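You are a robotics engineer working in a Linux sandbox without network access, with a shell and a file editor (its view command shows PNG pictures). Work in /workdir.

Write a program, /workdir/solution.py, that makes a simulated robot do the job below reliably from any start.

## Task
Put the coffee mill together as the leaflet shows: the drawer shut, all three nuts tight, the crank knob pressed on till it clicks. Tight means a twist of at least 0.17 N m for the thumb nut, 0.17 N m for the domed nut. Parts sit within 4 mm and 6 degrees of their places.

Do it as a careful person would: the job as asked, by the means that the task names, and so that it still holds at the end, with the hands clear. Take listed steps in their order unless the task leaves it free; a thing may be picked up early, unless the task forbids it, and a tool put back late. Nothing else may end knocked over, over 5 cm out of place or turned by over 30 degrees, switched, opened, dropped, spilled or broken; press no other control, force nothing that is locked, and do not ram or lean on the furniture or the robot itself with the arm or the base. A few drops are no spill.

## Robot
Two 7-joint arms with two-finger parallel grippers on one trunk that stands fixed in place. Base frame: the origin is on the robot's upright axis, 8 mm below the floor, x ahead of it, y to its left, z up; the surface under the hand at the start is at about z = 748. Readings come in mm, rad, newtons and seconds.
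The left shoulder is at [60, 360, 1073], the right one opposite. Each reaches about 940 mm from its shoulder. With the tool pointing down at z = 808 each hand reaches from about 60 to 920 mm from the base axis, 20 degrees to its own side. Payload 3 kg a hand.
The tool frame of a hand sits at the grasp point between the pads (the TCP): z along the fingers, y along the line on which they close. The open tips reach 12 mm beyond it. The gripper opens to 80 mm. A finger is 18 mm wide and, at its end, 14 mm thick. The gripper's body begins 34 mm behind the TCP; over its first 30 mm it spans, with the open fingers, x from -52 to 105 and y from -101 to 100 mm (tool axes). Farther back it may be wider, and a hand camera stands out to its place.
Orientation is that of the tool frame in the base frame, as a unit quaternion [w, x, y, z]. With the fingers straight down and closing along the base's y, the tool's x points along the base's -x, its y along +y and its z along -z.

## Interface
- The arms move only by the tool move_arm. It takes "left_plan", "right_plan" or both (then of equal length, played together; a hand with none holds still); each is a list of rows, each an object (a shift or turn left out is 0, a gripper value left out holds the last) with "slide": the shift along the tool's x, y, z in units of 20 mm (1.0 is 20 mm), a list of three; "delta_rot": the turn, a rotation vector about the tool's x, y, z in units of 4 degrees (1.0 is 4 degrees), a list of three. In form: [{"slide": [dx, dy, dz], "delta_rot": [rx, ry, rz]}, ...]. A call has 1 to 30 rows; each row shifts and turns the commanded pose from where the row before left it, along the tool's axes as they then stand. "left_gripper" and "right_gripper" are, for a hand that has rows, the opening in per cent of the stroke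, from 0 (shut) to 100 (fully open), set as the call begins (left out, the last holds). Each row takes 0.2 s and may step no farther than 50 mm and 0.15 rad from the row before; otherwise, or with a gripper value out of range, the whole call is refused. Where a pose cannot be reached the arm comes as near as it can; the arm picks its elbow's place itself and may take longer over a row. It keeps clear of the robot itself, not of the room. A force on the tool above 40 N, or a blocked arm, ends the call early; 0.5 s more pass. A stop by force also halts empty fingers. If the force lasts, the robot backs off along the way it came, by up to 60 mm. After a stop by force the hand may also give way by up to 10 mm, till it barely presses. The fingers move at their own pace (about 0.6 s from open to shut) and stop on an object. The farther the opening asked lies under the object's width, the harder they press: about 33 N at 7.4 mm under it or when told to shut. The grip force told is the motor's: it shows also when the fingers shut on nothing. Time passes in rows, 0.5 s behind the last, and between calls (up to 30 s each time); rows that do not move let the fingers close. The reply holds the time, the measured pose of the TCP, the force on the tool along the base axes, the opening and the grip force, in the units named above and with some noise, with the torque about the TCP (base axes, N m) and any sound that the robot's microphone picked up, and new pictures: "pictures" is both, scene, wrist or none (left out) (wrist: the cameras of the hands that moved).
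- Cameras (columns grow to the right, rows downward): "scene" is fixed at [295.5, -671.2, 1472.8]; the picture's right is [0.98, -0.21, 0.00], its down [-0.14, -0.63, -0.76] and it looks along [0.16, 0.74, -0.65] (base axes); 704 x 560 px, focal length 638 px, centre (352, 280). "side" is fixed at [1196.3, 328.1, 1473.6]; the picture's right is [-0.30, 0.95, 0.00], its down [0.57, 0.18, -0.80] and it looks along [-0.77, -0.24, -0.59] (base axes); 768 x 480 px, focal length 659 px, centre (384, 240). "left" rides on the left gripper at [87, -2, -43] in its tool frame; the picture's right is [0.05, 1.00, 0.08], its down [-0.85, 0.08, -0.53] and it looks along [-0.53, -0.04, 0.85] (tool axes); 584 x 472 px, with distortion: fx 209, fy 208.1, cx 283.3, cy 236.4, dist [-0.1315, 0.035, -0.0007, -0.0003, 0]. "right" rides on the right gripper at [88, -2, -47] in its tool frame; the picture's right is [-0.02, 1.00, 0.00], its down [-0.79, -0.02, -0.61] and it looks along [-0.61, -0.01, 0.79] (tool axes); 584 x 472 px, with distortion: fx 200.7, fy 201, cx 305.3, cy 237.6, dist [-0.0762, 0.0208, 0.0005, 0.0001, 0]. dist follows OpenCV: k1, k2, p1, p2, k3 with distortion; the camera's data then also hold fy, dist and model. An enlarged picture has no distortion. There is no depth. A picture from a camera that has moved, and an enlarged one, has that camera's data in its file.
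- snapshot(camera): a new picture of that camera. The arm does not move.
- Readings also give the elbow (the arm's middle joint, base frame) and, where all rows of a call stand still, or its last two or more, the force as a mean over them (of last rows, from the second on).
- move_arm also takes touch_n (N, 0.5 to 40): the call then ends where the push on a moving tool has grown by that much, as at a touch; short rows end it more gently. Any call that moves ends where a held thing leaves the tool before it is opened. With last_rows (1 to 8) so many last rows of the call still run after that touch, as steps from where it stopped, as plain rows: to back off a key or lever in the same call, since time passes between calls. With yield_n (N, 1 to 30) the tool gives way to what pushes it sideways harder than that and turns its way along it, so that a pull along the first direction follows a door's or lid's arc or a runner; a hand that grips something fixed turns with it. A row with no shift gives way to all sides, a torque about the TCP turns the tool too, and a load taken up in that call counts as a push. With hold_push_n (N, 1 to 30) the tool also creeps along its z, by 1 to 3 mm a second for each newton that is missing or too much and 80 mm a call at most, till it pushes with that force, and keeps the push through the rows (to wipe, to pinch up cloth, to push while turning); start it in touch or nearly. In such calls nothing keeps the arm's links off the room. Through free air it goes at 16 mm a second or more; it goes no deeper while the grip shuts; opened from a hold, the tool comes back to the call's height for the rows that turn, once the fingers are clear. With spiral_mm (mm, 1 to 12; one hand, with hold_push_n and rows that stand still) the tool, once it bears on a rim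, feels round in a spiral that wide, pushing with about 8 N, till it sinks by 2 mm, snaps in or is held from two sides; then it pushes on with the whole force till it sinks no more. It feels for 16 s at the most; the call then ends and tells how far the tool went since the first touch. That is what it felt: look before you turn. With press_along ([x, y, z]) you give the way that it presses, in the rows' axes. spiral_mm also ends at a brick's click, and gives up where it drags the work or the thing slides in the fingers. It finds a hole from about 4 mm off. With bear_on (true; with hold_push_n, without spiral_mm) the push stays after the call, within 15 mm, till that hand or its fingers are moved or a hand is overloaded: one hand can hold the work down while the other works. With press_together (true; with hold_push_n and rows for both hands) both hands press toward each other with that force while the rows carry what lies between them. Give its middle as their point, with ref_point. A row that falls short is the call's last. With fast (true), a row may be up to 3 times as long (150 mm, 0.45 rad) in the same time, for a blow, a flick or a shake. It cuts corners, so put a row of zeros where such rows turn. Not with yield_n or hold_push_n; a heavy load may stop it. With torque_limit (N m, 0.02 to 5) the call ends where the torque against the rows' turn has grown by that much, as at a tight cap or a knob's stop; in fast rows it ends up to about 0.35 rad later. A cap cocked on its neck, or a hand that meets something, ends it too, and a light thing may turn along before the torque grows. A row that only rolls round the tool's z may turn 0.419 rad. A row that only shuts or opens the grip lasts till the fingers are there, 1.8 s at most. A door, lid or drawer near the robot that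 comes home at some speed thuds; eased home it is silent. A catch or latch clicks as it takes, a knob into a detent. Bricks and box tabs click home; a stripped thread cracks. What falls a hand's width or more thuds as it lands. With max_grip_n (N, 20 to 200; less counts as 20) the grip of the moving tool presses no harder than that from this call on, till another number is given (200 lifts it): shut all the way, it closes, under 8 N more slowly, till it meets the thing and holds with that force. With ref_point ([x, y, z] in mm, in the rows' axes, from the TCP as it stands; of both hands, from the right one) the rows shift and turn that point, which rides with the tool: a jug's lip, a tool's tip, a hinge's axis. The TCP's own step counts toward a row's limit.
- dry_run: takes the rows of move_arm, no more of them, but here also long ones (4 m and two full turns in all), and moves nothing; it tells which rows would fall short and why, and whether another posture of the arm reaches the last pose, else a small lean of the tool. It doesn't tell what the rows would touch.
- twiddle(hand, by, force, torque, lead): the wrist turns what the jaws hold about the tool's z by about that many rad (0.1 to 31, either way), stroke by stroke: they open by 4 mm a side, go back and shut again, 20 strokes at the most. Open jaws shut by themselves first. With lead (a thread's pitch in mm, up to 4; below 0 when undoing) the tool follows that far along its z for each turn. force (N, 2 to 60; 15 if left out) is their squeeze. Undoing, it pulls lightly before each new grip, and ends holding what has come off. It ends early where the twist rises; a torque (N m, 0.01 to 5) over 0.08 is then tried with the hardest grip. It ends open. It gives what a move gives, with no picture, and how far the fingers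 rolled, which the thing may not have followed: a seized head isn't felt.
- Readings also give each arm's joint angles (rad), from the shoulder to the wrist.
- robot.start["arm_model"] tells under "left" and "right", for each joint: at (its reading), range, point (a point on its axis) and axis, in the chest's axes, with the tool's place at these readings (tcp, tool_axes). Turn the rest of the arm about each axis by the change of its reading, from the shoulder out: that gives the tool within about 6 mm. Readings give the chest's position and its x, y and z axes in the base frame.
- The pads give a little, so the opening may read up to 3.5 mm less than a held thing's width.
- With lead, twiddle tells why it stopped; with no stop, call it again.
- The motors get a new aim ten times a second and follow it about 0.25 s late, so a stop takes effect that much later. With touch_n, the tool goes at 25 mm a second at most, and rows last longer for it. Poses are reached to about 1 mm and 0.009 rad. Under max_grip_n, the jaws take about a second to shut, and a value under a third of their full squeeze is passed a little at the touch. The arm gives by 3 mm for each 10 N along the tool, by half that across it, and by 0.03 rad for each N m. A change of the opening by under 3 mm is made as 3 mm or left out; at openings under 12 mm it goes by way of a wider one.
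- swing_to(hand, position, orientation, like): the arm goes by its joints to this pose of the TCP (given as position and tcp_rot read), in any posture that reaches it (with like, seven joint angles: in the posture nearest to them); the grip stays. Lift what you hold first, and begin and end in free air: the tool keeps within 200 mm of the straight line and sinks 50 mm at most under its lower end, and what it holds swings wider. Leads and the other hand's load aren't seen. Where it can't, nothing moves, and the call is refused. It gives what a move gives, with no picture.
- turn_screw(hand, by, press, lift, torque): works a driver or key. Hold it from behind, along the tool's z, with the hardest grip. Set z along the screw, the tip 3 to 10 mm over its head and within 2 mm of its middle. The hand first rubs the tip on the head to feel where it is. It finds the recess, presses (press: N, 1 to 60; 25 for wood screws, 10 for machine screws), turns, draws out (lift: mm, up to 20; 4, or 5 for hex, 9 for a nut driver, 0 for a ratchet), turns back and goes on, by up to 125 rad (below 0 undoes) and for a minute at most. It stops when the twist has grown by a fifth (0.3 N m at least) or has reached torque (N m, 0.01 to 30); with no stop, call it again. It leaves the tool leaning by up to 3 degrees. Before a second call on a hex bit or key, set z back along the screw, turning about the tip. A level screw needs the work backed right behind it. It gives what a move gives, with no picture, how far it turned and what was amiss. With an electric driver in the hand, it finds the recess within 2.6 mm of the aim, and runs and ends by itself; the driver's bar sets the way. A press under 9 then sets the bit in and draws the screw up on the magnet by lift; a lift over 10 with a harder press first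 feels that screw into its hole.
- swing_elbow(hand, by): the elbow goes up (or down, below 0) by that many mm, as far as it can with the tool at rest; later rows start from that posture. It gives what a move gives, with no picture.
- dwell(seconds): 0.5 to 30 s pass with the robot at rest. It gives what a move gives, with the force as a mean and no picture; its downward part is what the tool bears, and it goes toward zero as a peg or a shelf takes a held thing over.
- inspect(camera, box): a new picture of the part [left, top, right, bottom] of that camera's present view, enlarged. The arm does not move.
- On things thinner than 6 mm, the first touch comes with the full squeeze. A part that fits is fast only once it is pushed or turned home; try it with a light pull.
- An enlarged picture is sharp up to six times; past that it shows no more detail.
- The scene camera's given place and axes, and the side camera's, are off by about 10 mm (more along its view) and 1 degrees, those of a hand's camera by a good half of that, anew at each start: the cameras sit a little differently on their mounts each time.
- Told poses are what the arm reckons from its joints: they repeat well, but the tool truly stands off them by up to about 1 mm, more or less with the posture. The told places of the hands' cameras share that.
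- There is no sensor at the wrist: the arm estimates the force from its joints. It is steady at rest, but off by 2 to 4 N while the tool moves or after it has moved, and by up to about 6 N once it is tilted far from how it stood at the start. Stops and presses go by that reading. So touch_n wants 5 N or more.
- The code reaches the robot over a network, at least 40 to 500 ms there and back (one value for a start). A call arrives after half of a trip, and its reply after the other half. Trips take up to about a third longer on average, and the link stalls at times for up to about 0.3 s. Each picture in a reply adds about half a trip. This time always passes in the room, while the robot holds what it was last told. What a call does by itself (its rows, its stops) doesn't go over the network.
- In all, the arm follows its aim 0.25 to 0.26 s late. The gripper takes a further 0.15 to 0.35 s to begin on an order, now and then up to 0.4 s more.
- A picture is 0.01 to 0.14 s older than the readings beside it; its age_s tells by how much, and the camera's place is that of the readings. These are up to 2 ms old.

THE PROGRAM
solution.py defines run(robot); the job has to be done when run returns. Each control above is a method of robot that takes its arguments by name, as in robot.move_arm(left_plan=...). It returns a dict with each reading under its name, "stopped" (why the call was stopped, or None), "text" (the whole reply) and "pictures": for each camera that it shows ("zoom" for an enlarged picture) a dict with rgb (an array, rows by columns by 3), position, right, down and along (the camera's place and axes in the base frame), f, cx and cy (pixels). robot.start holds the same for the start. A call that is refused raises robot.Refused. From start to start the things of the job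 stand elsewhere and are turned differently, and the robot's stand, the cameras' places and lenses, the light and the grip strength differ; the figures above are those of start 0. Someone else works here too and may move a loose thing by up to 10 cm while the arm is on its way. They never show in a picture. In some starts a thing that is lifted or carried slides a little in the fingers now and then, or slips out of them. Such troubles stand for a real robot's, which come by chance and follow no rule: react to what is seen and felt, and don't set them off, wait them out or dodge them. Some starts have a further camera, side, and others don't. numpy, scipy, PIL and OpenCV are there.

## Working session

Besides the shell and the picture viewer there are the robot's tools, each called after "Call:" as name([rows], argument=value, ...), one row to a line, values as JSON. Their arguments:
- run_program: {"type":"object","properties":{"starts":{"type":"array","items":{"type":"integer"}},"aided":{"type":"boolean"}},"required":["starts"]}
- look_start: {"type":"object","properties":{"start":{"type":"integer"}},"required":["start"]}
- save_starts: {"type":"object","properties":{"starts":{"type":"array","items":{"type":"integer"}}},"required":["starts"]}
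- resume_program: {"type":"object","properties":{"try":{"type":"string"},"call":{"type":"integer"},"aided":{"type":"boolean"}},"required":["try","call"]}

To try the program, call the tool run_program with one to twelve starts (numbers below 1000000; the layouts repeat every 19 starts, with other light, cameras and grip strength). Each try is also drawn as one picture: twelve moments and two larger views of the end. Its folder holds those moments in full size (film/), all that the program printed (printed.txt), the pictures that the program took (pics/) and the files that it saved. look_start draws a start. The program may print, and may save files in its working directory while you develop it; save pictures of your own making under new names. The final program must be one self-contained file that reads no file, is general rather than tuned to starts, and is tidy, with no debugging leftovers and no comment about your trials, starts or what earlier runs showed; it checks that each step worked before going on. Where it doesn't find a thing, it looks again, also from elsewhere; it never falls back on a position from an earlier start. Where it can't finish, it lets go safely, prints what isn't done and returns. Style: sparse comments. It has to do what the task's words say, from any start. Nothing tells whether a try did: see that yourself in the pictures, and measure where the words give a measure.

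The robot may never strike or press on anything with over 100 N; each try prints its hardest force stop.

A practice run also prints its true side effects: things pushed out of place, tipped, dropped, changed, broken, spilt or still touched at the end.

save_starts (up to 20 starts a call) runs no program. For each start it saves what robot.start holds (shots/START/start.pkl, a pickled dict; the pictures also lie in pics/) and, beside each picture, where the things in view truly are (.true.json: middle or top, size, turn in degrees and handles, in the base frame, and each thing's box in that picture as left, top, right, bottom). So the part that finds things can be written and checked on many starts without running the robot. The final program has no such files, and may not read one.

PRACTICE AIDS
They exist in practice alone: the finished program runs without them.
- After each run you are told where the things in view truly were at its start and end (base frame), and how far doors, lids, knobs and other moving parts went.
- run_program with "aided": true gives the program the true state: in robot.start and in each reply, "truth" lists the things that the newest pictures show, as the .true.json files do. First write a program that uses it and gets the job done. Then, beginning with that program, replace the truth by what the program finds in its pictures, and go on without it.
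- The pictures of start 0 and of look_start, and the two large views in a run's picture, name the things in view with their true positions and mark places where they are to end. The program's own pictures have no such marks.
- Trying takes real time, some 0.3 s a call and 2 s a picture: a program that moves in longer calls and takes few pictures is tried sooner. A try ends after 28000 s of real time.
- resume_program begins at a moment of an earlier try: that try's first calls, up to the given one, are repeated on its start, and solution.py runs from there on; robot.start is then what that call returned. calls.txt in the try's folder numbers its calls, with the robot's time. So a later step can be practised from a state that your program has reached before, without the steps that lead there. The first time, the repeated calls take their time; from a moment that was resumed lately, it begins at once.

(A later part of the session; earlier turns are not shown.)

```bash
cd /workdir && cat src/h_fit.py
```

```text
# ---------------------------------------------------------------- fitting the parts

PITCH, TIGHT, NUT_GRIP, BACKLASH = 1.0, 0.24, 30, 5.0


def likeliest(aims, landings):
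    """Where to try next for a hole that has been missed so far; it is less sure along the camera's view."""
    grid = np.mgrid[-3:3.01:0.15, -2.1:2.11:0.15].transpose(1, 2, 0)
    chance = (1 + ((grid / [1.3, 0.9]) ** 2).sum(-1)) ** -2.5
    for points, weight in ((aims, 0.25), (landings, 0.75)):
        for point in points:
            chance *= 1 - weight * np.exp(-(norm(grid - point, axis=-1) / 0.42) ** 4)
    return grid.reshape(-1, 2)[cv2.GaussianBlur(chance, (0, 0), 2).argmax()]


def ramp(a, b, step):
    """Angles from a to b that begin gently."""
    done = np.cumsum(np.minimum(step / 3 * np.arange(1, 99), step))
    return [*(a + np.sign(b - a) * done[done < abs(b - a)]), b]


class Fitter(Planner):
    def look_past_load(self, arm, points):
        view = arm.look(points)
        view.blockers += [(arm.load.mesh, arm.T @ arm.hold)] if arm.load else []
        return view

    def look_at_mill(self, arm):
        points = np.vstack([t.cloud()[::20] for t in self.mill()])
        return self.look_past_load(arm, points[points[:, 2] > self.table + (90 if self.part('ring').seated else 0)])

    def spin(self, degrees):
        """Turns the model of the spindle and of all that turns with it."""
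        axis = self.part('spindle').T
        for thing in self.mill():
            if thing.kind in ('spindle', 'setting ring', 'crank', 'domed nut', 'knob'):
                thing.T = axis @ turn(EZ, degrees) @ inv(axis) @ thing.T

    def sight_host(self, host, views):
        if host.kind == 'crank':
            host.T = self.refit(host, views, [0.5, 0.5, 0.2, 0, 0, 3], 3)[0]
            return
        lean = 0.3 if self.part('bridge').seated else 1.0
        fits = [self.refit(host, views, [0, 0, 0.2, lean, lean, 6], 2, host.T @ turn(EZ, yaw)) for yaw in (0, -15, 15, -30, 30, 45)]
        host.T = clearly_better(best_fit(fits), fits[0])[0]
        print('  host', ps(inv(self.case.T) @ host.T), apply(inv(self.case.T) @ host.T, [0, 0, 140]), [(round(yaw_of(T)), round(float(q), 2)) for T, q in fits], true('spindle'))  #DEV

    def way_in(self, fitting, way):
        """The part's pose when it has that far still to go, on whatever it is threaded onto."""
        T = self.case.T @ short_of(fitting._replace(seat=self.sized(fitting.seat)), way)
        host = fitting.host and self.part(fitting.host).T
        if fitting.kind == 'lid':
            T = T @ shift(y=np.interp(way, [0, 5.5, 12], [0, -1, 3]))  # past the bridge, then inside the hopper's rim
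        elif fitting.kind == 'ring':
            T = T @ shift(np.interp(way / self.scale, [19, 22], [0, -0.8])) @ turn(EY, np.interp(way / self.scale, [16, 20], [0, 4]))
        elif fitting.host == 'crank':
            T[:2, 3] = apply(host, np.array([CRANK_PIN_X, 0, 20]) * self.scale)[:2]
        elif fitting.host and (fitting.kind != 'bridge' or way > 20.3 * self.scale):
            T[:2, 3] = apply(host, [0, 0, T[2, 3] - host[2, 3]])[:2]
        return T @ turn(EZ, wrap(yaw_of(host) - yaw_of(T), 90)) if fitting.kind in ('setting ring', 'crank') else T

    def halts(self, fitting):
        """Where the part may come to rest on its way in; a drawer that is half out droops."""
        ledge = self.on_case(shift(0, -CASE_LEDGE, CASE_FLOOR))
        return [ledge @ turn(EX, 4 * (fitting.kind == 'drawer' and way > 50)) @ inv(ledge) @ self.way_in(fitting, way)
                for way in np.arange(0, fitting.depth, 4)]

    def line_up(self, arm, fitting, path):
        """Brings the load before its place, and looks how the two stand."""
        depth = fitting.depth * self.scale
        aside = 26 * (fitting.kind in ('bridge', 'crank'))
        before = (lambda: shift(z=4) @ path(depth + 17)) if fitting.kind == 'drawer' else (lambda: path(depth + 10))
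        height = max(50, self.table + 190 - before()[2, 3])
        self.travel(arm, arm.drawn_in(shift(z=height) @ before() @ inv(arm.hold) @ shift(y=aside)))
        self.check_hold(arm)
        views = [self.look_at_mill(arm)]
        self.sight_mill(views, 4)
        size = 50 if fitting.kind in ('drawer', 'ring', 'spindle', 'hopper', 'lid') else 18
        near = apply(path(0.0), block(-size, size, -size, size, -5, min(depth, 50) + 5).V)
        views.append(self.look_past_load(arm, near))
        arm.move(before() @ inv(arm.hold) @ shift(y=aside), 12)
        views.append(self.look_past_load(arm, near))
        self.sight_mill(views)
        if fitting.host:
            self.sight_host(self.part(fitting.host), views[1:])
        self.check_hold(arm)

    def lower(self, arm, fitting, path):
        """Lowers the load along its path, feeling round where it meets an edge; tells how far it has still to go."""
        across = np.array([unit(np.cross(EZ, arm.T[:3, 1])), unit(arm.T[:3, 1] * [1, 1, 0])])
        depth, offset, twist = fitting.depth * self.scale, np.zeros(2), 0.0

        def tool(way):
            return pose(offset @ across) @ path(way) @ turn(EZ, twist) @ inv(arm.hold)

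        def left():
            return (arm.T @ arm.hold - path(0.0))[2, 3]

        def aside():
            return across @ (arm.T @ arm.hold - path(left()))[:3, 3]

        arm.go(between(arm.aim, tool(depth + 8), 8) + between(tool(depth + 8), tool(depth + 2.5), 2))
        arm.home_in(tool(depth + 2.5), point=arm.hold[:3, 3], tries=2)
        for _ in range(5):
            arm.follow([tool(way) for way in np.arange(left() - 1, fitting.release - 4, -1.5)], touch_n=7)
            edge, aims, landings, drift = left(), [offset], [aside()], np.zeros(2)
            print('  down to', round(edge, 2), aside(), arm.force, now())  #DEV
            if edge < fitting.release + fitting.slack:
                break
            for peck in range({'lid': 3, 'bridge': 24}.get(fitting.kind, 16 if edge > depth - 4 else 7)):
                aims.append(likeliest(aims, landings))
                offset, twist = aims[-1] - drift, fitting.play * (0, 1, -1, 2, -2)[peck % 5]
                lifted = shift(z=tool(edge + 3)[2, 3] - arm.aim[2, 3]) @ arm.aim
                arm.go([lifted, *between(lifted, tool(edge + 3), 8), *(tool(edge + way) for way in (3, 1.5, 0, -1.5, -3))], rest=0)
                landings.append(aside())
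                drift += (aside() - aims[-1]) / (peck + 3)
                print('    peck', round(edge - left(), 2), offset, aside(), twist, arm.force)  #DEV
                if left() < edge - 1.6:
                    break
            else:
                break
        return left()

    def slide_in(self, arm, fitting, path):
        """Enters the drawer by one corner, squares it and slides it in; tells how far it has still to go."""
        depth, side = fitting.depth * self.scale, np.sign(arm.grip.G[0, 3])
        corner = shift(side * DRAWER_HALF * self.scale, depth)

        def tool(deep, aside, z, askew=0.0):
            lean = turn(EZ, 7 * side * askew) @ turn(EY, 1.5 * side * askew) @ turn(EX, -1 - askew)
            return path(depth - deep) @ corner @ shift(side * aside, 0, z) @ lean @ inv(corner) @ inv(arm.hold)

        def deep():
            return depth + (inv(path(0.0)) @ arm.T @ arm.hold)[1, 3]

        for aside, z in ((1.2, -1.0), (3.0, -2.0), (0.0, 0.0)):
            course = [tool(-3.5, aside - 4, 4, 1), tool(-3.5, aside - 4, z, 1), tool(5, aside - 4, z, 1),
                      tool(6, aside, z, 1), tool(8, aside, z), tool(14, aside / 2, z / 2)]
            arm.go(between(arm.aim, course[0], 3, 0.03))
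            arm.home_in(course[0], point=(arm.hold @ corner)[:3, 3], tries=2)
            arm.follow([T for A, B in zip(course, course[1:]) for T in between(A, B, 1.5, 0.015)], touch_n=10)
            self.sight_mill([self.look_at_mill(arm)], 1.5, [shift(y=y) for y in (0, 4, 8, 12)], 5)
            print('  drawer in', round(deep(), 1), arm.force)  #DEV
            if deep() > 9:
                arm.touch(tool(depth - fitting.release * self.scale, 0, 0), 10, 3)
                return depth - deep()
            arm.move(tool(-7, 0, 0), 3)
            arm.move(tool(-12, 0, 4), 3)
            self.check_hold(arm)
        return depth

    def look_over(self, arm, thing, *starts):
        """Looks at a part from where the hand is and from higher up; tells whether it is near one of the poses."""
        views = [arm.look(thing.corners(20))]
        arm.move(arm.drawn_in(shift(z=55) @ arm.aim), 14)
        views += [arm.look(thing.corners(20)), self.look_at_mill(arm)]
        starts = [inv(self.case.T) @ T for T in (thing.T, *starts)]
        for view in views:
            view.blockers.append(thing.solid)
        self.sight_mill(views, 3)
        for view in views:
            view.blockers.pop()
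        fits = [self.refit(thing, views[:2], [1.5, 1.5, 3, 2, 2, 4], 3, self.case.T @ T) for T in starts]
        thing.T, quality = best_fit(fits)
        print('  over', thing.kind, ps(inv(self.case.T) @ thing.T), [round(float(q), 2) for _, q in fits], true(thing.kind, self, thing))  #DEV
        return quality > MILL_FIT

    def off_seat(self, thing, fitting):
        """How far the part is short of its seat, how far beside its way there, and how much it leans."""
        off = inv(self.way_in(fitting, 0.0)) @ thing.T
        way = (short_of(fitting, 1.0) - fitting.seat)[:3, 3]
        return off[:3, 3] @ way, norm(np.cross(off[:3, 3], way)), angle(off[:3, 2], EZ)

    def in_place(self, thing, fitting):
        short, beside, lean = self.off_seat(thing, fitting)
        loose_fit = fitting.slack > 3
        return (-3 < short < fitting.slack + 0.5 and beside < (8 if fitting.kind == 'drawer' else 3)
                and lean < (12 if loose_fit else 5.5) and all(arm.load is not thing for arm in self.arms))

    def put_on(self, thing, fitting):
        hold = self.fetch(thing, fitting)
        arm, way_round = hold.arm, pose(R=inv(self.on_case(fitting.seat)) @ hold.T)

        def path(way):
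            return self.way_in(fitting, way) @ way_round

        self.line_up(arm, fitting, path)
        thing.guesses = [inv(self.case.T) @ T @ way_round for T in self.halts(fitting)]
        left = (self.slide_in if fitting.kind == 'drawer' else self.lower)(arm, fitting, path)
        if left > (4.0 if fitting.kind == 'lid' else fitting.depth * self.scale - 2.2):
            arm.go([path(left + way) @ inv(arm.hold) for way in range(3, 22, 3)])
            raise Trouble(f'the {thing.kind} did not go in')
        self.let_go(arm, hold.opening)
        if not self.look_over(arm, thing, *self.case.T @ thing.guesses):
            raise Trouble(f'the {thing.kind} is not where it was let go', thing)
        print(' mounted', thing.kind, np.array(self.off_seat(thing, fitting)), now())  #DEV

    def mount(self, fitting):
        thing = self.next_part(fitting)
        if not self.in_place(thing, fitting):
            if fitting.kind == 'drawer' and not self.roomy:
                self.make_room()
            self.put_on(thing, fitting)
        if not self.in_place(thing, fitting):
            raise Trouble(f'the {thing.kind} is not in its place')
        if fitting.slack < 3 and fitting.kind not in ('spindle', 'crank'):
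            self.level(thing)
        thing.seated = True
        return thing

    def level(self, thing):
        seat = self.on_case(next(f.seat for f in LEAFLET if f.kind == thing.kind))
        thing.T = shift(*thing.T[:2, 3], seat[2, 3]) @ turn(EZ, yaw_of(thing.T))

    def slide_home(self, arm, drawer, fitting):
        """Lifts the drawer level by its knob, so that it passes under the bar in the case, and slides it home."""
        knob, hold, site = self.sized(pose(DRAWER_KNOB)), inv(arm.T) @ drawer.T, self.case.T

        def tool(way):
            lift = np.interp(way, [0, 40], [1, 3])
            return self.way_in(fitting, way) @ knob @ shift(z=lift) @ turn(EX, -lift / 2) @ inv(knob) @ inv(hold)

        way = self.off_seat(drawer, fitting)[0]
        arm.go(between(arm.aim, tool(way + 2), 1.5, 0.02))
        if way > 46:
            stopped = arm.touch(tool(42), 10, 2)
            self.sight_mill([self.look_at_mill(arm)], 1.5, [shift(y=y) for y in (0, 4, 8, 12)], 5)
            if stopped or self.case.T is not site:
                return
        arm.touch(tool(-2.0), 12, 2)
        print('  pushed', ps(inv(tool(0)) @ arm.T), arm.force)  #DEV

    def shut(self, drawer, fitting):
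        drawer.seated, width = False, WAISTS['drawer'][0][3] * self.scale
        arms = self.pushers(self.case.T, self.cloud(drawer, self.case), 1)
        if not arms:
            raise Trouble('there is no room to push the drawer')
        arm = arms[0]
        self.travel(arm, shift(z=38) @ self.on_case(short_of(fitting, 66) @ AT_DRAWER_KNOB), width + 12)
        views = [self.look_at_mill(arm), arm.look(apply(self.case.T, block(-50, 50, -170, -50, 0, 60).V))]
        self.sight_mill(views[:1], 4)
        drawer.T, quality = best_fit(self.refit(drawer, views[1:], [1, 2, 2, 2, 0.3, 1.5], 3, T, T) for T in self.halts(fitting))
        print('  drawer at', ps(inv(self.case.T) @ drawer.T), round(quality, 2), true('drawer', self, drawer))  #DEV
        T = drawer.T @ self.sized(AT_DRAWER_KNOB)
        if quality < MILL_FIT or not arm.follow(between(arm.aim, shift(z=22) @ T, 5) + between(shift(z=22) @ T, T, 3), touch_n=10):
            raise Trouble('the hand did not get to the knob of the drawer', self.case)
        arm.home_in(T, tries=2)
        arm.fingers(0)
        print('  knob width', arm.width)  #DEV
        if abs(arm.width - width) < 3:
            self.slide_home(arm, drawer, fitting)
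        arm.fingers(width + 9)
        arm.move(pose(35 * EZ - 15 * self.case.T[:3, 1]) @ arm.T, 6)
        if not self.look_over(arm, drawer, *self.halts(fitting)) or self.off_seat(drawer, fitting)[0] > 1.8:
            raise Trouble('the drawer is not shut')
        drawer.seated = True

    def come_over(self, arm, thing, yaw, opening):
        """Brings the hand over a part of the mill and finds just where it is."""
        top = apply(thing.T, [0, 0, thing.mesh.V[:, 2].max() + TIP])
        self.travel(arm, tool_pose(top + 75 * EZ, yaw), 45)
        views = [self.look_at_mill(arm), arm.look(thing.corners(16))]
        self.sight_mill(views[:1], 4)
        top = apply(thing.T, [0, 0, thing.mesh.V[:, 2].max() + TIP])
        arm.move(tool_pose(top + 16 * EZ, yaw), 14)
        views.append(arm.look(thing.corners(16)))
        self.sight_mill(views)
        thing.T, quality = self.refit(thing, views[1:], [1, 1, 2, 1, 1, 0], 2)
        print('  come over', ps(inv(self.case.T) @ thing.T), round(quality, 2))  #DEV
        if quality < MILL_FIT:
            raise Trouble(f'the {thing.kind} is not where it was', self.case)
        arm.fingers(opening)

    def handiest(self, thing, lift):
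        """The arm that stands most easily over a part."""
        p = thing.middle + lift * EZ
        return min(self.arms, key=lambda arm: arm.strain(tool_pose(p, arm.easy_yaw(p))) + arm.miss(pose(p))[0] / 500)

    def screw(self, arm, nut, fitting, first, last):
        """Runs the nut down in strokes between two yaws; tells whether it then stands the twist that makes it tight."""
        seat, height = self.way_in(fitting, 0.0)[:3, 3], max(self.off_seat(nut, fitting)[0], 0)
        grip = self.grips[nut.kind][0]

        def tool(yaw):
            return tool_pose(seat + (max(height - 0.6, 0) + grip.G[2, 3]) * EZ, yaw)

        def stroke(end, step, **limit):
            arm.follow([arm.aim, *map(tool, ramp(first, end, step))], rest=0, grip=0, max_grip_n=NUT_GRIP, **limit)
            held, stopped, yaw = arm.width, arm.stopped, first + wrap(lean_and_yaw(arm.aim)[1] - first + 160) - 160
            print('   stroke', round(first - yaw), round(height, 1), arm.width, arm.force, arm.torque[2], bool(stopped))  #DEV
            if abs(held - grip.width) > 3.5 or stopped and 'torque' not in stopped:
                raise Trouble(f'the fingers lost the {nut.kind}')
            arm.go([arm.aim, *map(tool, ramp(yaw, first, 23.5))], rest=0, grip=grip.width + 7)
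            return bool(stopped)

        if arm.touch(tool(first), 10, 3) and arm.miss(tool(first))[0] > 2:
            raise Trouble(f'the fingers met something by the {nut.kind}')
        arm.home_in(tool(first), tries=2)
        while height > -0.4:
            stroke(last, 23.5)
            height -= PITCH * (first - last) / 360
        for _ in range(int(900 / (first - last))):
            if all(stroke(first - 60, 6, torque_limit=TIGHT) for _ in range(2)):
                stroke(first - 30, 6)
                return True
            stroke(last, 23.5)
        return False

    def tighten(self, nut, fitting):
        opening = self.grips[nut.kind][0].width + 7
        if nut.kind == 'thumb nut':
            arm, sweep = self.handiest(nut, 100), 130
            yaw = arm.easy_yaw(nut.middle)
        else:
            teams = list(self.teams(self.case.T, yaw_of(self.part('crank').T)))
            if not teams:
                raise Trouble('found no way to hold the crank')
            (_, arm, yaw), sweep = min(teams, key=lambda team: team[0]), 42
        self.come_over(arm, nut, yaw + sweep, opening)
        other = self.other(arm)
        if fitting.host:
            self.fly(other, shift(z=30) @ self.post(self.case.T, yaw, 80), 0)
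            other.move(self.post(self.case.T, yaw, 30), 12)
            other.move(self.post(self.case.T, yaw), 6)
            print('  post', other.miss(self.post(self.case.T, yaw)), other.force)  #DEV
        try:
            tight = self.screw(arm, nut, fitting, yaw + sweep, yaw - sweep)
        finally:
            if fitting.host:
                other.move(self.post(self.case.T, yaw - 5, 30), 6)
                other.move(shift(z=30) @ self.post(self.case.T, yaw, 80), 12)
                self.fly(other, self.berth(other, nut.middle))
                self.spin(yaw + 13 - yaw_of(self.part('crank').T))
                self.level(self.part('crank'))
        arm.move(shift(z=35) @ arm.aim, 8)
        before, nut.T = nut.T, self.way_in(fitting, 0.0)
        if not self.look_over(arm, nut, before, shift(z=3) @ nut.T) or self.off_seat(nut, fitting)[0] > 1.5 or not tight:
            raise Trouble(f'the {nut.kind} is not tight')

    def sight_crank(self, arm):
        crank, axis = self.part('crank'), self.part('spindle').T
        view = arm.look(apply(self.case.T, circle(100 * self.scale, 185 * self.scale)))
        prior = [0.4, 0.4, 0.3, 0, 0, 5]
        T, quality = self.refit(crank, [view], prior, 8)
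        if quality < SURE_FIT:
            starts = (axis @ turn(EZ, yaw) @ inv(axis) @ crank.T for yaw in range(0, 360, 6))
            T, quality = best_fit(fit(crank.mesh, T, [view], prior, 5, [self.part('domed nut').solid]) for T in starts)
        self.spin(yaw_of(T) - yaw_of(crank.T))
        print('  crank', ps(inv(self.case.T) @ T), round(quality, 2), true('crank'), true('spindle'), true('setting ring'), true('case'))  #DEV

    def point_crank(self):
        """Turns the crank, by the tight domed nut, the way that the leaflet shows."""
        nut, grip = self.part('domed nut'), self.grips['domed nut'][0]
        arm = self.handiest(nut, 110)
        for within in (1.0, 1.0, 1.2, 1.5, 1.8, 3.0):
            p, yaw = apply(nut.T, grip.G[:3, 3]), arm.easy_yaw(nut.middle)
            self.travel(arm, tool_pose(p + 105 * EZ, yaw), 45)
            self.sight_crank(arm)
            self.sight_mill([self.look_at_mill(arm)], 3)
            error = wrap(yaw_of(self.case.T) + BACKLASH / 5 - yaw_of(self.part('crank').T))
            if abs(error) < within:
                return
            self.come_over(arm, nut, yaw - error / 2, grip.width + 7)
            p = apply(nut.T, grip.G[:3, 3])
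            arm.touch(tool_pose(p, yaw - error / 2), 10, 3)
            arm.go([arm.aim] + [tool_pose(p, yaw + error * k) for k in -np.cos(np.linspace(0, np.pi, int(abs(error) / 5) + 4)) / 2],
                   rest=3, grip=0, max_grip_n=NUT_GRIP)
            arm.fingers(grip.width + 7)
            self.spin(error)
            arm.move(shift(z=35) @ arm.aim, 8)
        raise Trouble('the crank does not point the way of the leaflet')

    def press(self, knob, fitting):
        arm = self.handiest(knob, 100)
        yaw = arm.easy_yaw(knob.middle)
        self.come_over(arm, knob, yaw, 0)
        seat = self.way_in(fitting, 0.0)
        home = tool_pose(apply(seat, [0, 0, knob.mesh.V[:, 2].max() + TIP]), yaw)
        arm.home_in(shift(z=self.off_seat(knob, fitting)[0] + 4) @ home, tries=2)
        for force in (14, 22, 31):
            arm.touch(shift(z=-20) @ home, force)
            clicked = 'snap' in arm.text or 'click' in arm.text
            print('  pressed', force, (arm.T - home)[:3, 3], arm.force)  #DEV
            if clicked:
                break
        arm.move(shift(z=30) @ home, 6)
        before, knob.T = knob.T, seat
        if not self.look_over(arm, knob, before) or self.off_seat(knob, fitting)[0] > (2.5 if clicked else 1.0):
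            raise Trouble('the knob has not clicked on')
```

```bash
cd /workdir && cat dev/ed.py dev/l2.sh; grep -n "TROUBLE\|trying again" runs/035_start32/log.txt runs/035_start33/log.txt; cat src/e_bench.py
```

```text
import glob
def cut(f,a,b,new):
    p="/workdir/src/"+f; s=open(p).read(); i=s.index(a); j=s.index(b,i) if b else len(s); open(p,"w").write(s[:i]+new+s[j:])
def sub(a,b,n=1):
    hits=[(f,open(f).read()) for f in sorted(glob.glob('/workdir/src/*.py'))+['/workdir/dev/exp2.py','/workdir/dev/trace.py']]
    c=sum(s.count(a) for _,s in hits)
    assert c==n,(c,a)
    for f,s in hits:
        if a in s: open(f,'w').write(s.replace(a,b))
#!/bin/bash
# terse log: l2.sh run start from n
/workdir/dev/lg.sh $1 $2 "$3" 2000 | grep -v "^  mill.* 0\.[5-9][0-9]*$\|bias\|stroke [0-9]* .*False\|elbow\|out of reach, appr\|^== saved\|^  width\|torque grew" | cut -c1-${5:-150} | head -${4:-50}
runs/035_start32/log.txt:49:the drawer is not where it was; trying again
runs/035_start32/log.txt:50:!! TROUBLE t=186 n=112 mount>put_on>fetch>take
runs/035_start32/log.txt:306:the setting ring lies otherwise than it seemed to; trying again
runs/035_start32/log.txt:307:!! TROUBLE t=1100 n=612 mount>put_on>fetch>take
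runs/035_start32/log.txt:344:the crank is not in its place; trying again
runs/035_start32/log.txt:345:!! TROUBLE t=1197 n=677 mount
runs/035_start32/log.txt:369:the left arm stopped: stopped in row 8 (left hand): the held thing left the tool; the commanded pose is now the measured one; trying again
runs/035_start32/log.txt:370:!! TROUBLE t=1254 n=718 mount>put_on>line_up>travel>fly>go
runs/035_start33/log.txt:94:the ring did not go in; trying again
runs/035_start33/log.txt:95:!! TROUBLE t=410 n=205 mount>put_on
runs/035_start33/log.txt:98:the ring has turned in the fingers; trying again
runs/035_start33/log.txt:99:!! TROUBLE t=416 n=210 mount>put_on>line_up>check_hold
runs/035_start33/log.txt:103:the left arm stopped: stopped in row 17 (left hand): the held thing left the tool; the commanded pose is now the measured one; trying again
runs/035_start33/log.txt:104:!! TROUBLE t=426 n=214 mount>put_on>fetch>carry>travel>fly>go
runs/035_start33/log.txt:129:the right arm stopped: stopped in row 4 (right hand): the held thing left the tool; the commanded pose is now the measured one; trying again
runs/035_start33/log.txt:130:!! TROUBLE t=503 n=268 mount>put_on>line_up>travel>fly>go
runs/035_start33/log.txt:262:the left arm stopped: stopped in row 6 (left hand): the held thing left the tool; the commanded pose is now the measured one; trying again
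runs/035_start33/log.txt:263:!! TROUBLE t=1008 n=526 mount>put_on>fetch>take>move>go


# ---------------------------------------------------------------- what stands where

class Thing:
    def __init__(self, kind, mesh, T):
        self.kind, self.mesh, self.T = kind, mesh, T
        self.seated, self.guesses = False, []  # guesses: where on the case it may have come to rest

    @property
    def solid(self):
        return self.mesh, self.T

    @property
    def middle(self):
        return self.corners().mean(0)

    @property
    def size(self):
        return norm(np.ptp(self.mesh.V, axis=0))

    def corners(self, margin=0.0):
        return apply(self.T, self.mesh.corners(margin))

    def cloud(self):
        return apply(self.T, self.mesh.cloud())

    def encloses(self, points):
        p = apply(inv(self.T), points)
        return ((p > self.mesh.V.min(0) - 0.5) & (p < self.mesh.V.max(0) + 0.5)).all(1)

    def near(self, T, within=12.0):
        return norm(apply(self.T - T, self.mesh.corners()), axis=1).max() < within

    def tipped(self):
        return self.kind != 'spindle' and angle(self.T[:3, 2], EZ) > (130 if self.kind == 'knob' else 40)

    def turns(self):
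        n = TURNS.get(self.kind, ROUND)
        return [turn(EZ, 360 * k / n) for k in range(n)]


def box_gap(boxes, T, points, most=30.0):
    """The least distance of the points from boxes that stand at T."""
    lo, hi = boxes[:, ::2], boxes[:, 1::2]
    p = (points - T[:3, 3]) @ T[:3, :3]
    p = p[((p > lo.min(0) - most) & (p < hi.max(0) + most)).all(1)]
    for a, b in zip(lo, hi):
        near = p[(p[:, 2] > a[2] - most) & (p[:, 2] < b[2] + most)]
        if len(near):
            most = min(most, norm(np.maximum(np.maximum(a - near, near - b), 0), axis=1).min())
    return most


def box_floors(boxes, T):
    return T[2, 3] + np.minimum(boxes[:, ::2] * T[2, :3], boxes[:, 1::2] * T[2, :3]).sum(1)


# T: the part's pose, turned the way round that suits the grip; opening: of the fingers as they come or go
Hold = namedtuple('Hold', 'cost arm grip T opening')


class Bench:
    """The things on the table, and the ways for a hand to get at them."""

    def __init__(self, robot):
        self.robot = robot
        self.arms = [Arm(robot, 'left'), Arm(robot, 'right')]
        self.table, self.middle, self.things = 742.0, 110.0, []
        self.case = self.goal = self.ground = None
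        self.roomy = False
        self.set_scale(1.0)

    @property
    def site(self):
        return self.case.T if self.goal is None else self.goal

    def set_scale(self, scale):
        self.scale, self.grips = scale, part_grips(scale)
        self.meshes = {kind: mesh.scaled(scale) for kind, mesh in part_meshes().items()}
        for thing in self.things:
            thing.mesh = self.meshes.get(thing.kind, thing.mesh)

    def sized(self, T):
        return pose(T[:3, 3] * self.scale, T)

    def on_case(self, T):
        return self.case.T @ self.sized(T)

    def part(self, kind):
        return next(t for t in self.things if t.kind == kind)

    def loose(self):
        return [t for t in self.things if t.kind in self.grips and t not in self.mill()]

    def mill(self):
        return [self.case, *(t for t in self.things if t.seated)]

    def mill_mesh(self):
        return sum((t.mesh.moved(inv(self.case.T) @ t.T) for t in self.mill()[1:]), self.case.mesh)

    def shift_mill(self, T):
        move = T @ inv(self.case.T)
        for thing in self.mill():
            thing.T = move @ thing.T

    def cloud(self, *but):
        return np.vstack([np.zeros((0, 3))] + [t.cloud() for t in self.things if t not in but])

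    def solids(self, near, *but):
        return [t.solid for t in self.things if t not in but and norm(t.middle - near) < 220]

    def room(self, arm, T, opening, cloud):
        """The gap between the arm, with its tool at T, and all else; the fingertips may come right down to the table."""
        gap = 30.0
        for boxes, at in arm.bulk(T, opening):
            floors = box_floors(boxes, at) - self.table
            tips = (boxes[:, 4] > -13) & (floors > 0.3)
            gap = box_gap(boxes, at, cloud, min(gap, floors[~tips].min()))
        return gap

    def other(self, arm):
        return self.arms[arm is self.arms[0]]

    def berth(self, arm, p):
        """Where a hand waits while the other works at p; None if there is no such place near the table."""
        bearings = np.radians(np.arange(0, 61, 10)) * arm.sign
        places = arm.shoulder + np.c_[320 * np.cos(bearings), 320 * np.sin(bearings), 0 * bearings + 70]
        places = places[(np.abs(places[:, 1] - self.middle) < 660) | (bearings == 0)]
        gaps = np.minimum(norm((places - p)[:, :2], axis=1), 420)
        return tool_pose(places[gaps.argmax()], 0) if gaps.max() > 320 else None

    def reaches(self, arm, T):
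        return self.berth(self.other(arm), T[:3, 3]) is not None and arm.posture(T) is not None

    def holds(self, thing, T, grips=None, arms=None, cloud=None):
        """For each arm and grip, the best way to have the hand on the thing when it stands at T."""
        cloud = self.cloud(thing) if cloud is None else cloud
        cloud = cloud[norm((cloud - T[:3, 3])[:, :2], axis=1) < 420]
        poses = [T @ S for S in thing.turns()]
        for grip in grips or (pinches(thing.kind, self.scale) if thing.tipped() else self.grips[thing.kind]):
            tools = np.array(poses) @ grip.G
            downward = np.flatnonzero((tools[:, 2, 2] < -0.6) & (np.abs(tools[:, 2, 1]) < 0.7))
            for arm in arms or self.arms:
                best = None
                for strain, k in sorted((arm.strain(tools[k]) + 6 * abs(tools[k, 2, 1]), k) for k in downward):
                    if strain + grip.cost + 1 >= (best.cost if best else np.inf):
                        break
                    gap, spare = self.finger_room(arm, tools[k], grip.width, cloud)
                    cost = strain + grip.cost + 12 / np.clip(gap, 0.1, 12) + 14 / spare - 1
                    if gap > 2 and (not best or cost < best.cost) and all(self.reaches(arm, shift(z=h) @ tools[k])
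                                                                          for h in (0, 110)):
                        best = Hold(cost, arm, grip, poses[k], grip.width + spare)
                if best:
                    yield best

    def finger_room(self, arm, tool, width, cloud):
        """The gap round the hand on its way to a grip, and how much wider than the grip the fingers may be."""
        for spare in (14.0, 7.0):
            low = self.room(arm, tool, width + spare, cloud)
            gap = min(self.room(arm, drawn_back(tool, h), width + spare, cloud) for h in (4, 25)) if low > 0.8 else 0.0
            if gap > 4.5:
                break
        return gap, spare

    def travel(self, arm, T, opening=None):
        other = self.other(arm)
        berth = self.berth(other, T[:3, 3])
        if berth is None:
            raise Trouble('the hands would come too near each other')
        aside = other.sign * (other.T[1, 3] - berth[1, 3]) > -10 and norm((other.T[:3, 3] - other.shoulder)[:2]) < 345
        if not aside or other.T[2, 3] < berth[2, 3] - 10:
            self.fly(other, berth)
        self.fly(arm, T, opening)

    def fly(self, arm, T, opening=None):
        """Up, across above everything in the way, and down to T."""
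        cloud = self.cloud(arm.load)
        width = max(arm.width, opening or 0)
        load, pace = (arm.load.mesh.box(), 0.55) if arm.load else (None, 1.0)

        def gap(P):
            hand = min(self.room(arm, P, width, cloud), P[2, 3] - TIP - self.table)
            if not arm.load:
                return hand
            return min(hand, box_gap(load, P @ arm.hold, cloud), box_floors(load, P @ arm.hold)[0] - self.table + 8)

        start = arm.aim = arm.T
        for height in np.arange(min(start[2, 3], T[2, 3], self.table + 460), self.table + 480, 20):
            a, b = (arm.drawn_in(shift(z=height - P[2, 3]) @ P) if height > P[2, 3] else P for P in (start, T))
            across = arm.arc(a, b, 36 * pace)
            if all(gap(P) > 20 for P in [a, b, *across]):
                break
        rise = [*between(start, a, 25 * pace), a] if a is not start else []
        sink = [b, *between(b, T, 18)] if b is not T else []
        arm.go(rise + across + sink, grip=opening)
        if T[2, 3] > self.table + 200:
            arm.raise_elbow()
        if T[2, 3] > self.table + 350 and arm.tangled():
            arm.swing(T)

    def park(self):
        for arm in sorted(self.arms, key=lambda arm: arm.T[2, 3]):
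            berth = self.berth(arm, self.other(arm).shoulder)
            if arm.miss(berth)[0] > 10:
                self.fly(arm, berth)

    def refit(self, thing, views, prior, reach, T=None, axes=None):
        T = thing.T if T is None else T
        return fit(thing.mesh, T, views, prior, reach, self.solids(apply(T, thing.mesh.corners().mean(0)), thing), axes)
```

```bash
cd /workdir && cat src/f_hands.py
```

```text
# ---------------------------------------------------------------- taking and putting down

def pair(picks, places):
    """The cheapest way to take a thing and put it down with one arm and grip."""
    ways = [(a, b) for b in places for a in picks if a.arm is b.arm and a.grip is b.grip]
    return min(ways, key=lambda way: way[0].cost + way[1].cost, default=None)


def cheapest(holds, count=None):
    return sorted(holds, key=lambda hold: hold.cost)[:count]


def short_of(fitting, way):
    """The part's pose on the case when it has that far still to go."""
    return pose(way * (-EY if fitting.kind == 'drawer' else EZ)) @ fitting.seat


class Handler(Survey):
    def take(self, thing, hold, lift=25.0):
        arm, G = hold.arm, hold.grip.G
        if arm.load is thing:
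            return
        print('take', thing.kind, arm.side, round(hold.cost, 1), 'lean', round(angle(-(hold.T @ G)[:3, 2], EZ)), 'open', round(hold.opening - hold.grip.width), now())  #DEV
        thing.T, views = hold.T, []
        over = max(thing.cloud()[:, 2].max() - (thing.T @ G)[2, 3] + TIP + 6, 14)
        self.travel(arm, shift(z=60) @ drawn_back(thing.T @ G, over), hold.opening)
        for margin in (14, 6):
            views.append(arm.look(thing.corners(margin)))
            if not self.recognise(thing, views[-1:], 0.05 * len(views)):
                raise Trouble(f'the {thing.kind} is not where it was', thing)
            if not thing.near(hold.T):
                raise Trouble(f'the {thing.kind} lies otherwise than it seemed to')
            thing.T = self.refit(thing, views, [1, 1, 0.5 * (len(views) - 1), 0, 0, 1], 1.2)[0]
            arm.move(drawn_back(thing.T @ G, over), 12)
        T = thing.T @ G
        if arm.touch(T, 10, 3) and arm.miss(T)[0] > 2:
            raise Trouble(f'the fingers met something by the {thing.kind}', thing)
        arm.home_in(T, tries=2)
        arm.fingers(0)
        print('  width', arm.width, round(hold.grip.width, 1), arm.squeeze, 'z', round(thing.cloud()[:, 2].min() - self.table, 1))  #DEV
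        if abs(arm.width - hold.grip.width) > 2.5 or arm.width < 0.5:
            raise Trouble(f'the fingers missed the {thing.kind}', thing)
        arm.load, arm.grip, arm.hold, arm.bias = thing, hold.grip, inv(arm.T) @ thing.T, np.eye(4)
        if np.ptp(thing.mesh.V, axis=0).max() < 45:
            self.gauge_hold(arm)
        arm.move(shift(z=lift) @ arm.aim, 6)
        if thing.kind == 'drawer' and box_gap(thing.mesh.box(), thing.T, self.case.cloud()) < 10:
            arm.move(pose(20 * unit((thing.middle - self.case.middle) * [1, 1, 0])) @ arm.aim, 6)

    def fit_load(self, arm, view, slip=np.eye(4)):
        return self.refit(arm.load, [view], (0.8, 0.5, 0.6, 0.3, 3, 2), 3, arm.T @ slip @ arm.hold @ inv(arm.bias), arm.T)

    def gauge_hold(self, arm):
        """Finds what one view of a small load is off by, while the table still bears it."""
        thing = arm.load
        view = arm.look(thing.corners(6))
        thing.T = self.refit(thing, [view], [1, 1, 0, 0, 0, 2], 2)[0]
        arm.hold = inv(arm.T) @ thing.T
        arm.bias = inv(self.fit_load(arm, view)[0]) @ thing.T
        print('  bias', ps(arm.bias))  #DEV

    def check_hold(self, arm):
        """Finds how the load sits in the fingers."""
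        thing = arm.load
        thing.T = arm.T @ arm.hold
        view = arm.look(thing.corners(6))
        T, quality = self.fit_load(arm, view)
        if quality < SURE_FIT:
            slips = [shift(z=z) @ turn(EY, pitch) for z in (0, 4) for pitch in (-24, -10, 0, 10, 24)]
            T, quality = clearly_better(best_fit(self.fit_load(arm, view, slip) for slip in slips), (T, quality))
        print('  inhand', ps(inv(thing.T) @ T @ arm.bias), round(quality, 2), arm.width, 'vs grip', ps(inv(arm.T) @ T @ arm.bias @ arm.grip.G))  #DEV
        if quality < MILL_FIT or not arm.holds_load():
            raise Trouble(f'the {thing.kind} has slipped', thing)
        thing.T = T @ arm.bias
        arm.hold = inv(arm.T) @ thing.T
        if angle(arm.hold[:3, 2], inv(arm.grip.G)[:3, 2]) > 9:
            arm.grip = Grip(inv(arm.hold), arm.grip.width, 0.0, False)
            raise Trouble(f'the {thing.kind} has turned in the fingers')

    def let_go(self, arm, opening):
        arm.load.T, arm.load = arm.T @ arm.hold, None
        arm.fingers(opening)
        arm.aim = arm.T
        arm.move(drawn_back(arm.T, 35), 8)

    def set_down(self, hold):
        arm, thing = hold.arm, hold.arm.load
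        T = hold.T @ inv(arm.hold)
        arm.touch(shift(z=4) @ T, step=4) or arm.touch(shift(z=-2.5) @ T)
        height = arm.T[2, 3] - T[2, 3]
        print('  set down', ps(inv(hold.T) @ arm.T @ arm.hold))  #DEV
        if height > 5 and thing is not self.case:
            raise Trouble(f'something lies where the {thing.kind} was to go')
        self.let_go(arm, hold.opening)
        thing.T = hold.T

    def carry(self, thing, pick, place):
        print('carry', thing.kind, 'to', ps(place.T))  #DEV
        self.take(thing, pick)
        self.travel(place.arm, shift(z=25) @ place.T @ inv(place.arm.hold))
        self.check_hold(place.arm)
        place.arm.move(shift(z=18) @ place.T @ inv(place.arm.hold))
        self.set_down(place)
        if all(abs(angle(place.T[:3, 2], EZ) - angle(lie[:3, 2], EZ)) > 2 for lie in self.lies(thing)[0]):
            self.find_again(thing)

    def claimed(self, site, points, margin):
        """Which points are in the way of the case as it goes to the site, and which in the drawer's way there."""
        def within(T, a, y0, y1):
            x, y, _ = apply(inv(T), points).T / self.scale
            return (np.abs(x) < a + margin) & (y > y0 - margin) & (y < y1 + margin)

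        swept = np.zeros(len(points), bool)
        if not self.case.near(site):
            for T in between(self.case.T, site, 30, 0.3):
                swept |= within(T, 74, -66, 66)
        return swept, within(site, 47, -200, 0) | within(site, 118, -310, -70) & (points[:, 2] > self.table + 62)

    def pushers(self, site, cloud, margin=10):
        """The arms that can push the drawer shut."""
        tools = [shift(z=z) @ site @ self.sized(short_of(LEAFLET[0], way) @ AT_DRAWER_KNOB)
                 for way, z in ((66 + margin, 38), (60 + margin, 0), (-margin / 2, 0))]
        arms = [arm for arm in self.arms if all(arm.strain(T) < np.inf and self.reaches(arm, T)
                                                and min(box_gap(*box, cloud) for box in arm.bulk(T, 0)) > margin for T in tools)]
        return sorted(arms, key=lambda arm: arm.strain(tools[1]) + arm.miss(tools[0])[0] / 300)

    def grown(self, site, count=None):
        """Points on the mill as it will stand at the site with so many of its parts, and on all that stays."""
        parts = [apply(site @ self.sized(f.seat), self.meshes[f.kind].cloud()) for f in LEAFLET[:count]]
        gone = [t for t in self.loose() if t.kind != 'spindle' or len(parts) >= 2]
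        return np.vstack([apply(site, self.case.mesh.cloud()), *parts, self.cloud(*self.mill(), *gone)])

    def picks(self, thing):
        held = [Hold(0.0, arm, arm.grip, thing.T, 0.0) for arm in self.arms if arm.load is thing]
        return held or cheapest(self.holds(thing, thing.T))

    def places(self, thing, fitting, site, cloud=None):
        """The holds from which the thing can be fitted."""
        exact = [grip for grip in self.grips[thing.kind] if grip.exact]
        goal, entry = (site @ self.sized(short_of(fitting, way)) for way in (fitting.release, fitting.depth + 10))
        for hold in self.holds(thing, goal, exact, cloud=cloud):
            if self.reaches(hold.arm, entry @ inv(goal) @ hold.T @ hold.grip.G):
                yield hold

    def in_the_way(self, thing, points, margin):
        swept, before = self.claimed(self.site, points, margin)
        return swept if thing.kind == 'drawer' or self.part('drawer').seated else swept | before

    def spots(self, thing, cloud, *teams):
        """Free places on the table that an arm of each team reaches, the handiest first."""
        grid = np.mgrid[WORKSPACE[0]:WORKSPACE[1]:12, WORKSPACE[2]:WORKSPACE[3]:12].reshape(2, -1).T.astype(float)
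        size = np.ptp(thing.mesh.V, axis=0)[:2].min() / 2 + thing.size / 20
        free = cKDTree(cloud[:, :2]).query(grid)[0] - size
        tall = cKDTree(cloud[cloud[:, 2] > self.table + 55, :2]).query(grid)[0]
        cost = 80 / np.clip(free, 1, 60) + 300 / np.clip(tall, 1, 130) + norm(grid - thing.middle[:2], axis=1) / 300
        for arms in teams:
            cost += np.min([((norm(grid - arm.shoulder[:2], axis=1) - 550) / 190) ** 8 for arm in arms], 0)
        usable = (free > 8) & ~self.in_the_way(thing, np.c_[grid, 0 * free], size + 20)
        found = []
        for p in grid[usable][np.argsort(cost[usable])]:
            if cv2.pointPolygonTest(self.ground, p, True) > 30 + 40 * thing.tipped() and all(norm(p - other) > 45 for other in found):
                found.append(p)
        return found[:16]

    def overturn(self, thing, picks):
        """A way to turn a tipped thing as far toward upright as a hand can, for it to fall on from there."""
        cloud = self.cloud(thing)
        spots = {arm: self.spots(thing, cloud, [arm])[:3] for arm in self.arms}
        ways = [(max(slant(pick.grip) - lean, 0), pick) for pick in picks for lean in (15, 25, 35, 45, 50)]
        for tilt, pick in sorted(ways, key=lambda way: way[0] + way[1].cost):
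            lie = self.resting(thing, turn(unit(np.cross(EZ, pick.grip.G[:3, 2])), tilt))
            lies = [shift(*spot) @ turn(EZ, yaw) @ lie for spot in spots[pick.arm] for yaw in range(0, 360, 45)]
            places = cheapest(hold for T in lies if box_gap(thing.mesh.box(), T, cloud) > 6
                              for hold in self.holds(thing, T, [pick.grip], [pick.arm], cloud))
            if places:
                return pick, places[0]
        raise Trouble(f'found no way to turn the {thing.kind} over')

    def push(self, thing, way, level, course):
        """Pushes the thing with the shut fingertips, from that level on; tells whether a hand could get at it.

        course: the tips' way from where they meet the thing, as (ahead, up).
        """
        points, cloud = thing.cloud(), self.cloud(thing)
        cloud, points = cloud[norm(cloud - thing.middle, axis=1) < 420], points[points[:, 2] > self.table + level - 3]
        first = points.mean(0) + way * ((points - points.mean(0)) @ way).min()
        axes = shift(*first[:2], self.table + level) @ turn(EZ, np.degrees(np.arctan2(way[1], way[0])))
        options = []
        for lean, yaw in np.mgrid[-42:43:21, 0:360:90].reshape(2, -1).T:
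            tool = shift(-14 if yaw % 180 else -9, -lean / 7) @ turn(EX, lean) @ turn(EZ, yaw) @ DOWN @ shift(z=-TIP)
            tools = [axes @ shift(ahead, 0, up) @ tool for ahead, up in [(-6, 30), (-6, 0), (0, 0), *course]]
            options += [(max(map(arm.strain, tools)), arm, tools) for arm in self.arms]
        for strain, arm, tools in sorted(options, key=lambda option: option[0]):
            if strain < np.inf and all(self.room(arm, T, 0, cloud) > 2 and self.reaches(arm, T) for T in tools):
                print('push', thing.kind, arm.side, ps(thing.T), way, course, now())  #DEV
                self.travel(arm, tools[0], 0)
                arm.follow([T for A, B in zip(tools, tools[1:]) for T in between(A, B, 4)], touch_n=10)
                arm.move(shift(z=40) @ arm.aim, 8)
                thing.T = pose(way * course[-1][0]) @ thing.T
                self.find_again(thing)
                return True
        return False

    def topple(self, thing):
        """Pushes over a thing that stands on an edge."""
        height = thing.cloud()[:, 2].max() - self.table
        way = unit((0.1 * thing.T[:3, 1] - thing.T[:3, 2]) * [1, 1, 0])
        return self.push(thing, way, height - 7, [(0.5 * height, 0.1 * height), (min(1.5 * height, 55), 0.1 * height)])

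    def shove(self, thing):
        """Pushes a thing that the fingers can't get round toward where it has more room."""
        points, tree, moves = thing.cloud()[::5, :2], cKDTree(self.cloud(thing)[:, :2]), []
        for way in circle(1, 0, 24):
            ends = []
            for ahead in range(15, 136, 15):
                gap, T = tree.query(points + ahead * way[:2])[0].mean(), pose(ahead * way) @ thing.T
                if (gap < min(tree.query(points)[0].mean() - 1.5, thing.size / 2)
                        or cv2.pointPolygonTest(self.ground, (thing.middle + ahead * way)[:2], True) < -20):
                    break
                ease = sum(1 for _ in islice(self.holds(thing, T), 4))
                ends.append((ahead / 10 - min(gap, 50) / 2 - 15 * ease, way, ahead))
            moves += sorted(ends, key=lambda end: end[0])[:1]
        level = np.clip(thing.middle[2] - self.table - 4, 2, 8)
        return any(self.push(thing, way, level, [(ahead / 2, 0), (ahead, 0)]) for _, way, ahead in sorted(moves, key=lambda m: m[0]))

    def detour(self, thing, picks, places):
        """A way to put the thing where it can be taken with a grip that suits its place."""
        if thing.tipped() or thing.kind not in ('knob', 'spindle') and all(slant(h.grip) > 50 for h in picks):
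            return self.overturn(thing, picks)
        later = np.vstack([self.cloud(thing, *self.mill()), self.grown(self.site)])
        cloud = np.vstack([later, self.case.cloud()])
        lying = thing.kind in ('knob', 'spindle') and all(slant(h.grip) > 38 for h in picks)
        places = [h for h in places if not lying or slant(h.grip) > 38]
        lie, yaws = self.lies(thing)[0][lying], range(0, 360 if lying else 360 // len(thing.turns()), 30)
        picks, places = ([h for arm in self.arms for h in cheapest((h for h in holds if h.arm is arm), 4)]
                         for holds in (picks, places))
        for spot in self.spots(thing, cloud, {h.arm for h in picks}, {h.arm for h in places}) if picks and places else []:
            ways = []
            for T in (shift(*spot) @ turn(EZ, yaw) @ lie for yaw in yaws):
                points = apply(T, thing.mesh.cloud())
                if (box_gap(thing.mesh.box(), T, cloud) > 9 and not self.in_the_way(thing, points, 17).any()
                        and (thing.kind != 'spindle' or self.part('drawer').seated or self.pushers(self.site, points))):
                    then = pair([h for b in places for h in self.holds(thing, T, [b.grip], [b.arm], later)], places)
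                    first = then and pair(picks, [h for a in picks for h in self.holds(thing, T, [a.grip], [a.arm])])
                    ways += [first + then] if first else []
            if ways:
                return min(ways, key=lambda way: sum(h.cost for h in way))[:2]
        raise Trouble(f'found no way to take the {thing.kind}')

    def put_aside(self, thing, picks):
        fitting = next(f for f in LEAFLET if f.kind == thing.kind)
        places = self.places(thing, fitting, self.site, self.grown(self.site, LEAFLET.index(fitting)))
        self.carry(thing, *self.detour(thing, picks, list(places)))

    def unload(self, but=None):
        for arm in self.arms:
            if arm.load and arm.load is not but:
                self.put_aside(arm.load, self.picks(arm.load))

    def uncover(self, thing):
        """Clears away what lies on the thing or keeps the fingers from it; gives the ways to take it."""
        picks, tree = self.picks(thing), cKDTree(thing.cloud()[:, :2])
        others = [(tree.query(t.cloud()[:, :2])[0], t) for t in self.loose() if t is not thing]
        others.sort(key=lambda o: (o[1].kind == 'spindle', o[0].min()))
        wanted = cheapest(self.holds(thing, thing.T, cloud=self.cloud(*self.loose())), 1) if not picks else []
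        for gaps, other in others if not any(arm.load for arm in self.arms) else []:
            lies_on = (gaps < 2.5).mean() > 0.05 and other.middle[2] > thing.middle[2]
            bars = not picks and any(self.finger_room(h.arm, h.T @ h.grip.G, h.grip.width, other.cloud())[0] < 3 for h in wanted)
            holds = (lies_on or bars) and self.picks(other)
            if holds:
                self.put_aside(other, holds)
                picks = self.picks(thing)
        return picks

    def get_at(self, thing):
        """Does what it takes for the fingers to get round the thing; gives the ways to take it."""
        self.unload(thing)
        for _ in range(4):
            if thing.tipped() and thing.kind in ('drawer', 'bridge', 'lid') and not self.picks(thing) and self.topple(thing):
                continue
            picks = self.uncover(thing)
            if picks:
                return picks
            if not self.shove(thing):
                break
        raise Trouble(f'found no way to get at the {thing.kind}', thing)

    def next_part(self, fitting):
        loads = [arm.load for arm in self.arms]
        return max((t for t in self.loose() if t.kind == fitting.kind), key=lambda t: (t in loads, t.middle[2] > self.table + 90))

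    def fetch(self, thing, fitting):
        """Takes the thing with a grip from which it can be fitted."""
        for _ in range(6):
            picks, places = self.get_at(thing), list(self.places(thing, fitting, self.case.T))
            way = pair(picks, places)
            if way:
                self.take(thing, way[0])
                return way[1]
            self.carry(thing, *self.detour(thing, picks, places))
        raise Trouble(f'found no way to take the {thing.kind}')
```

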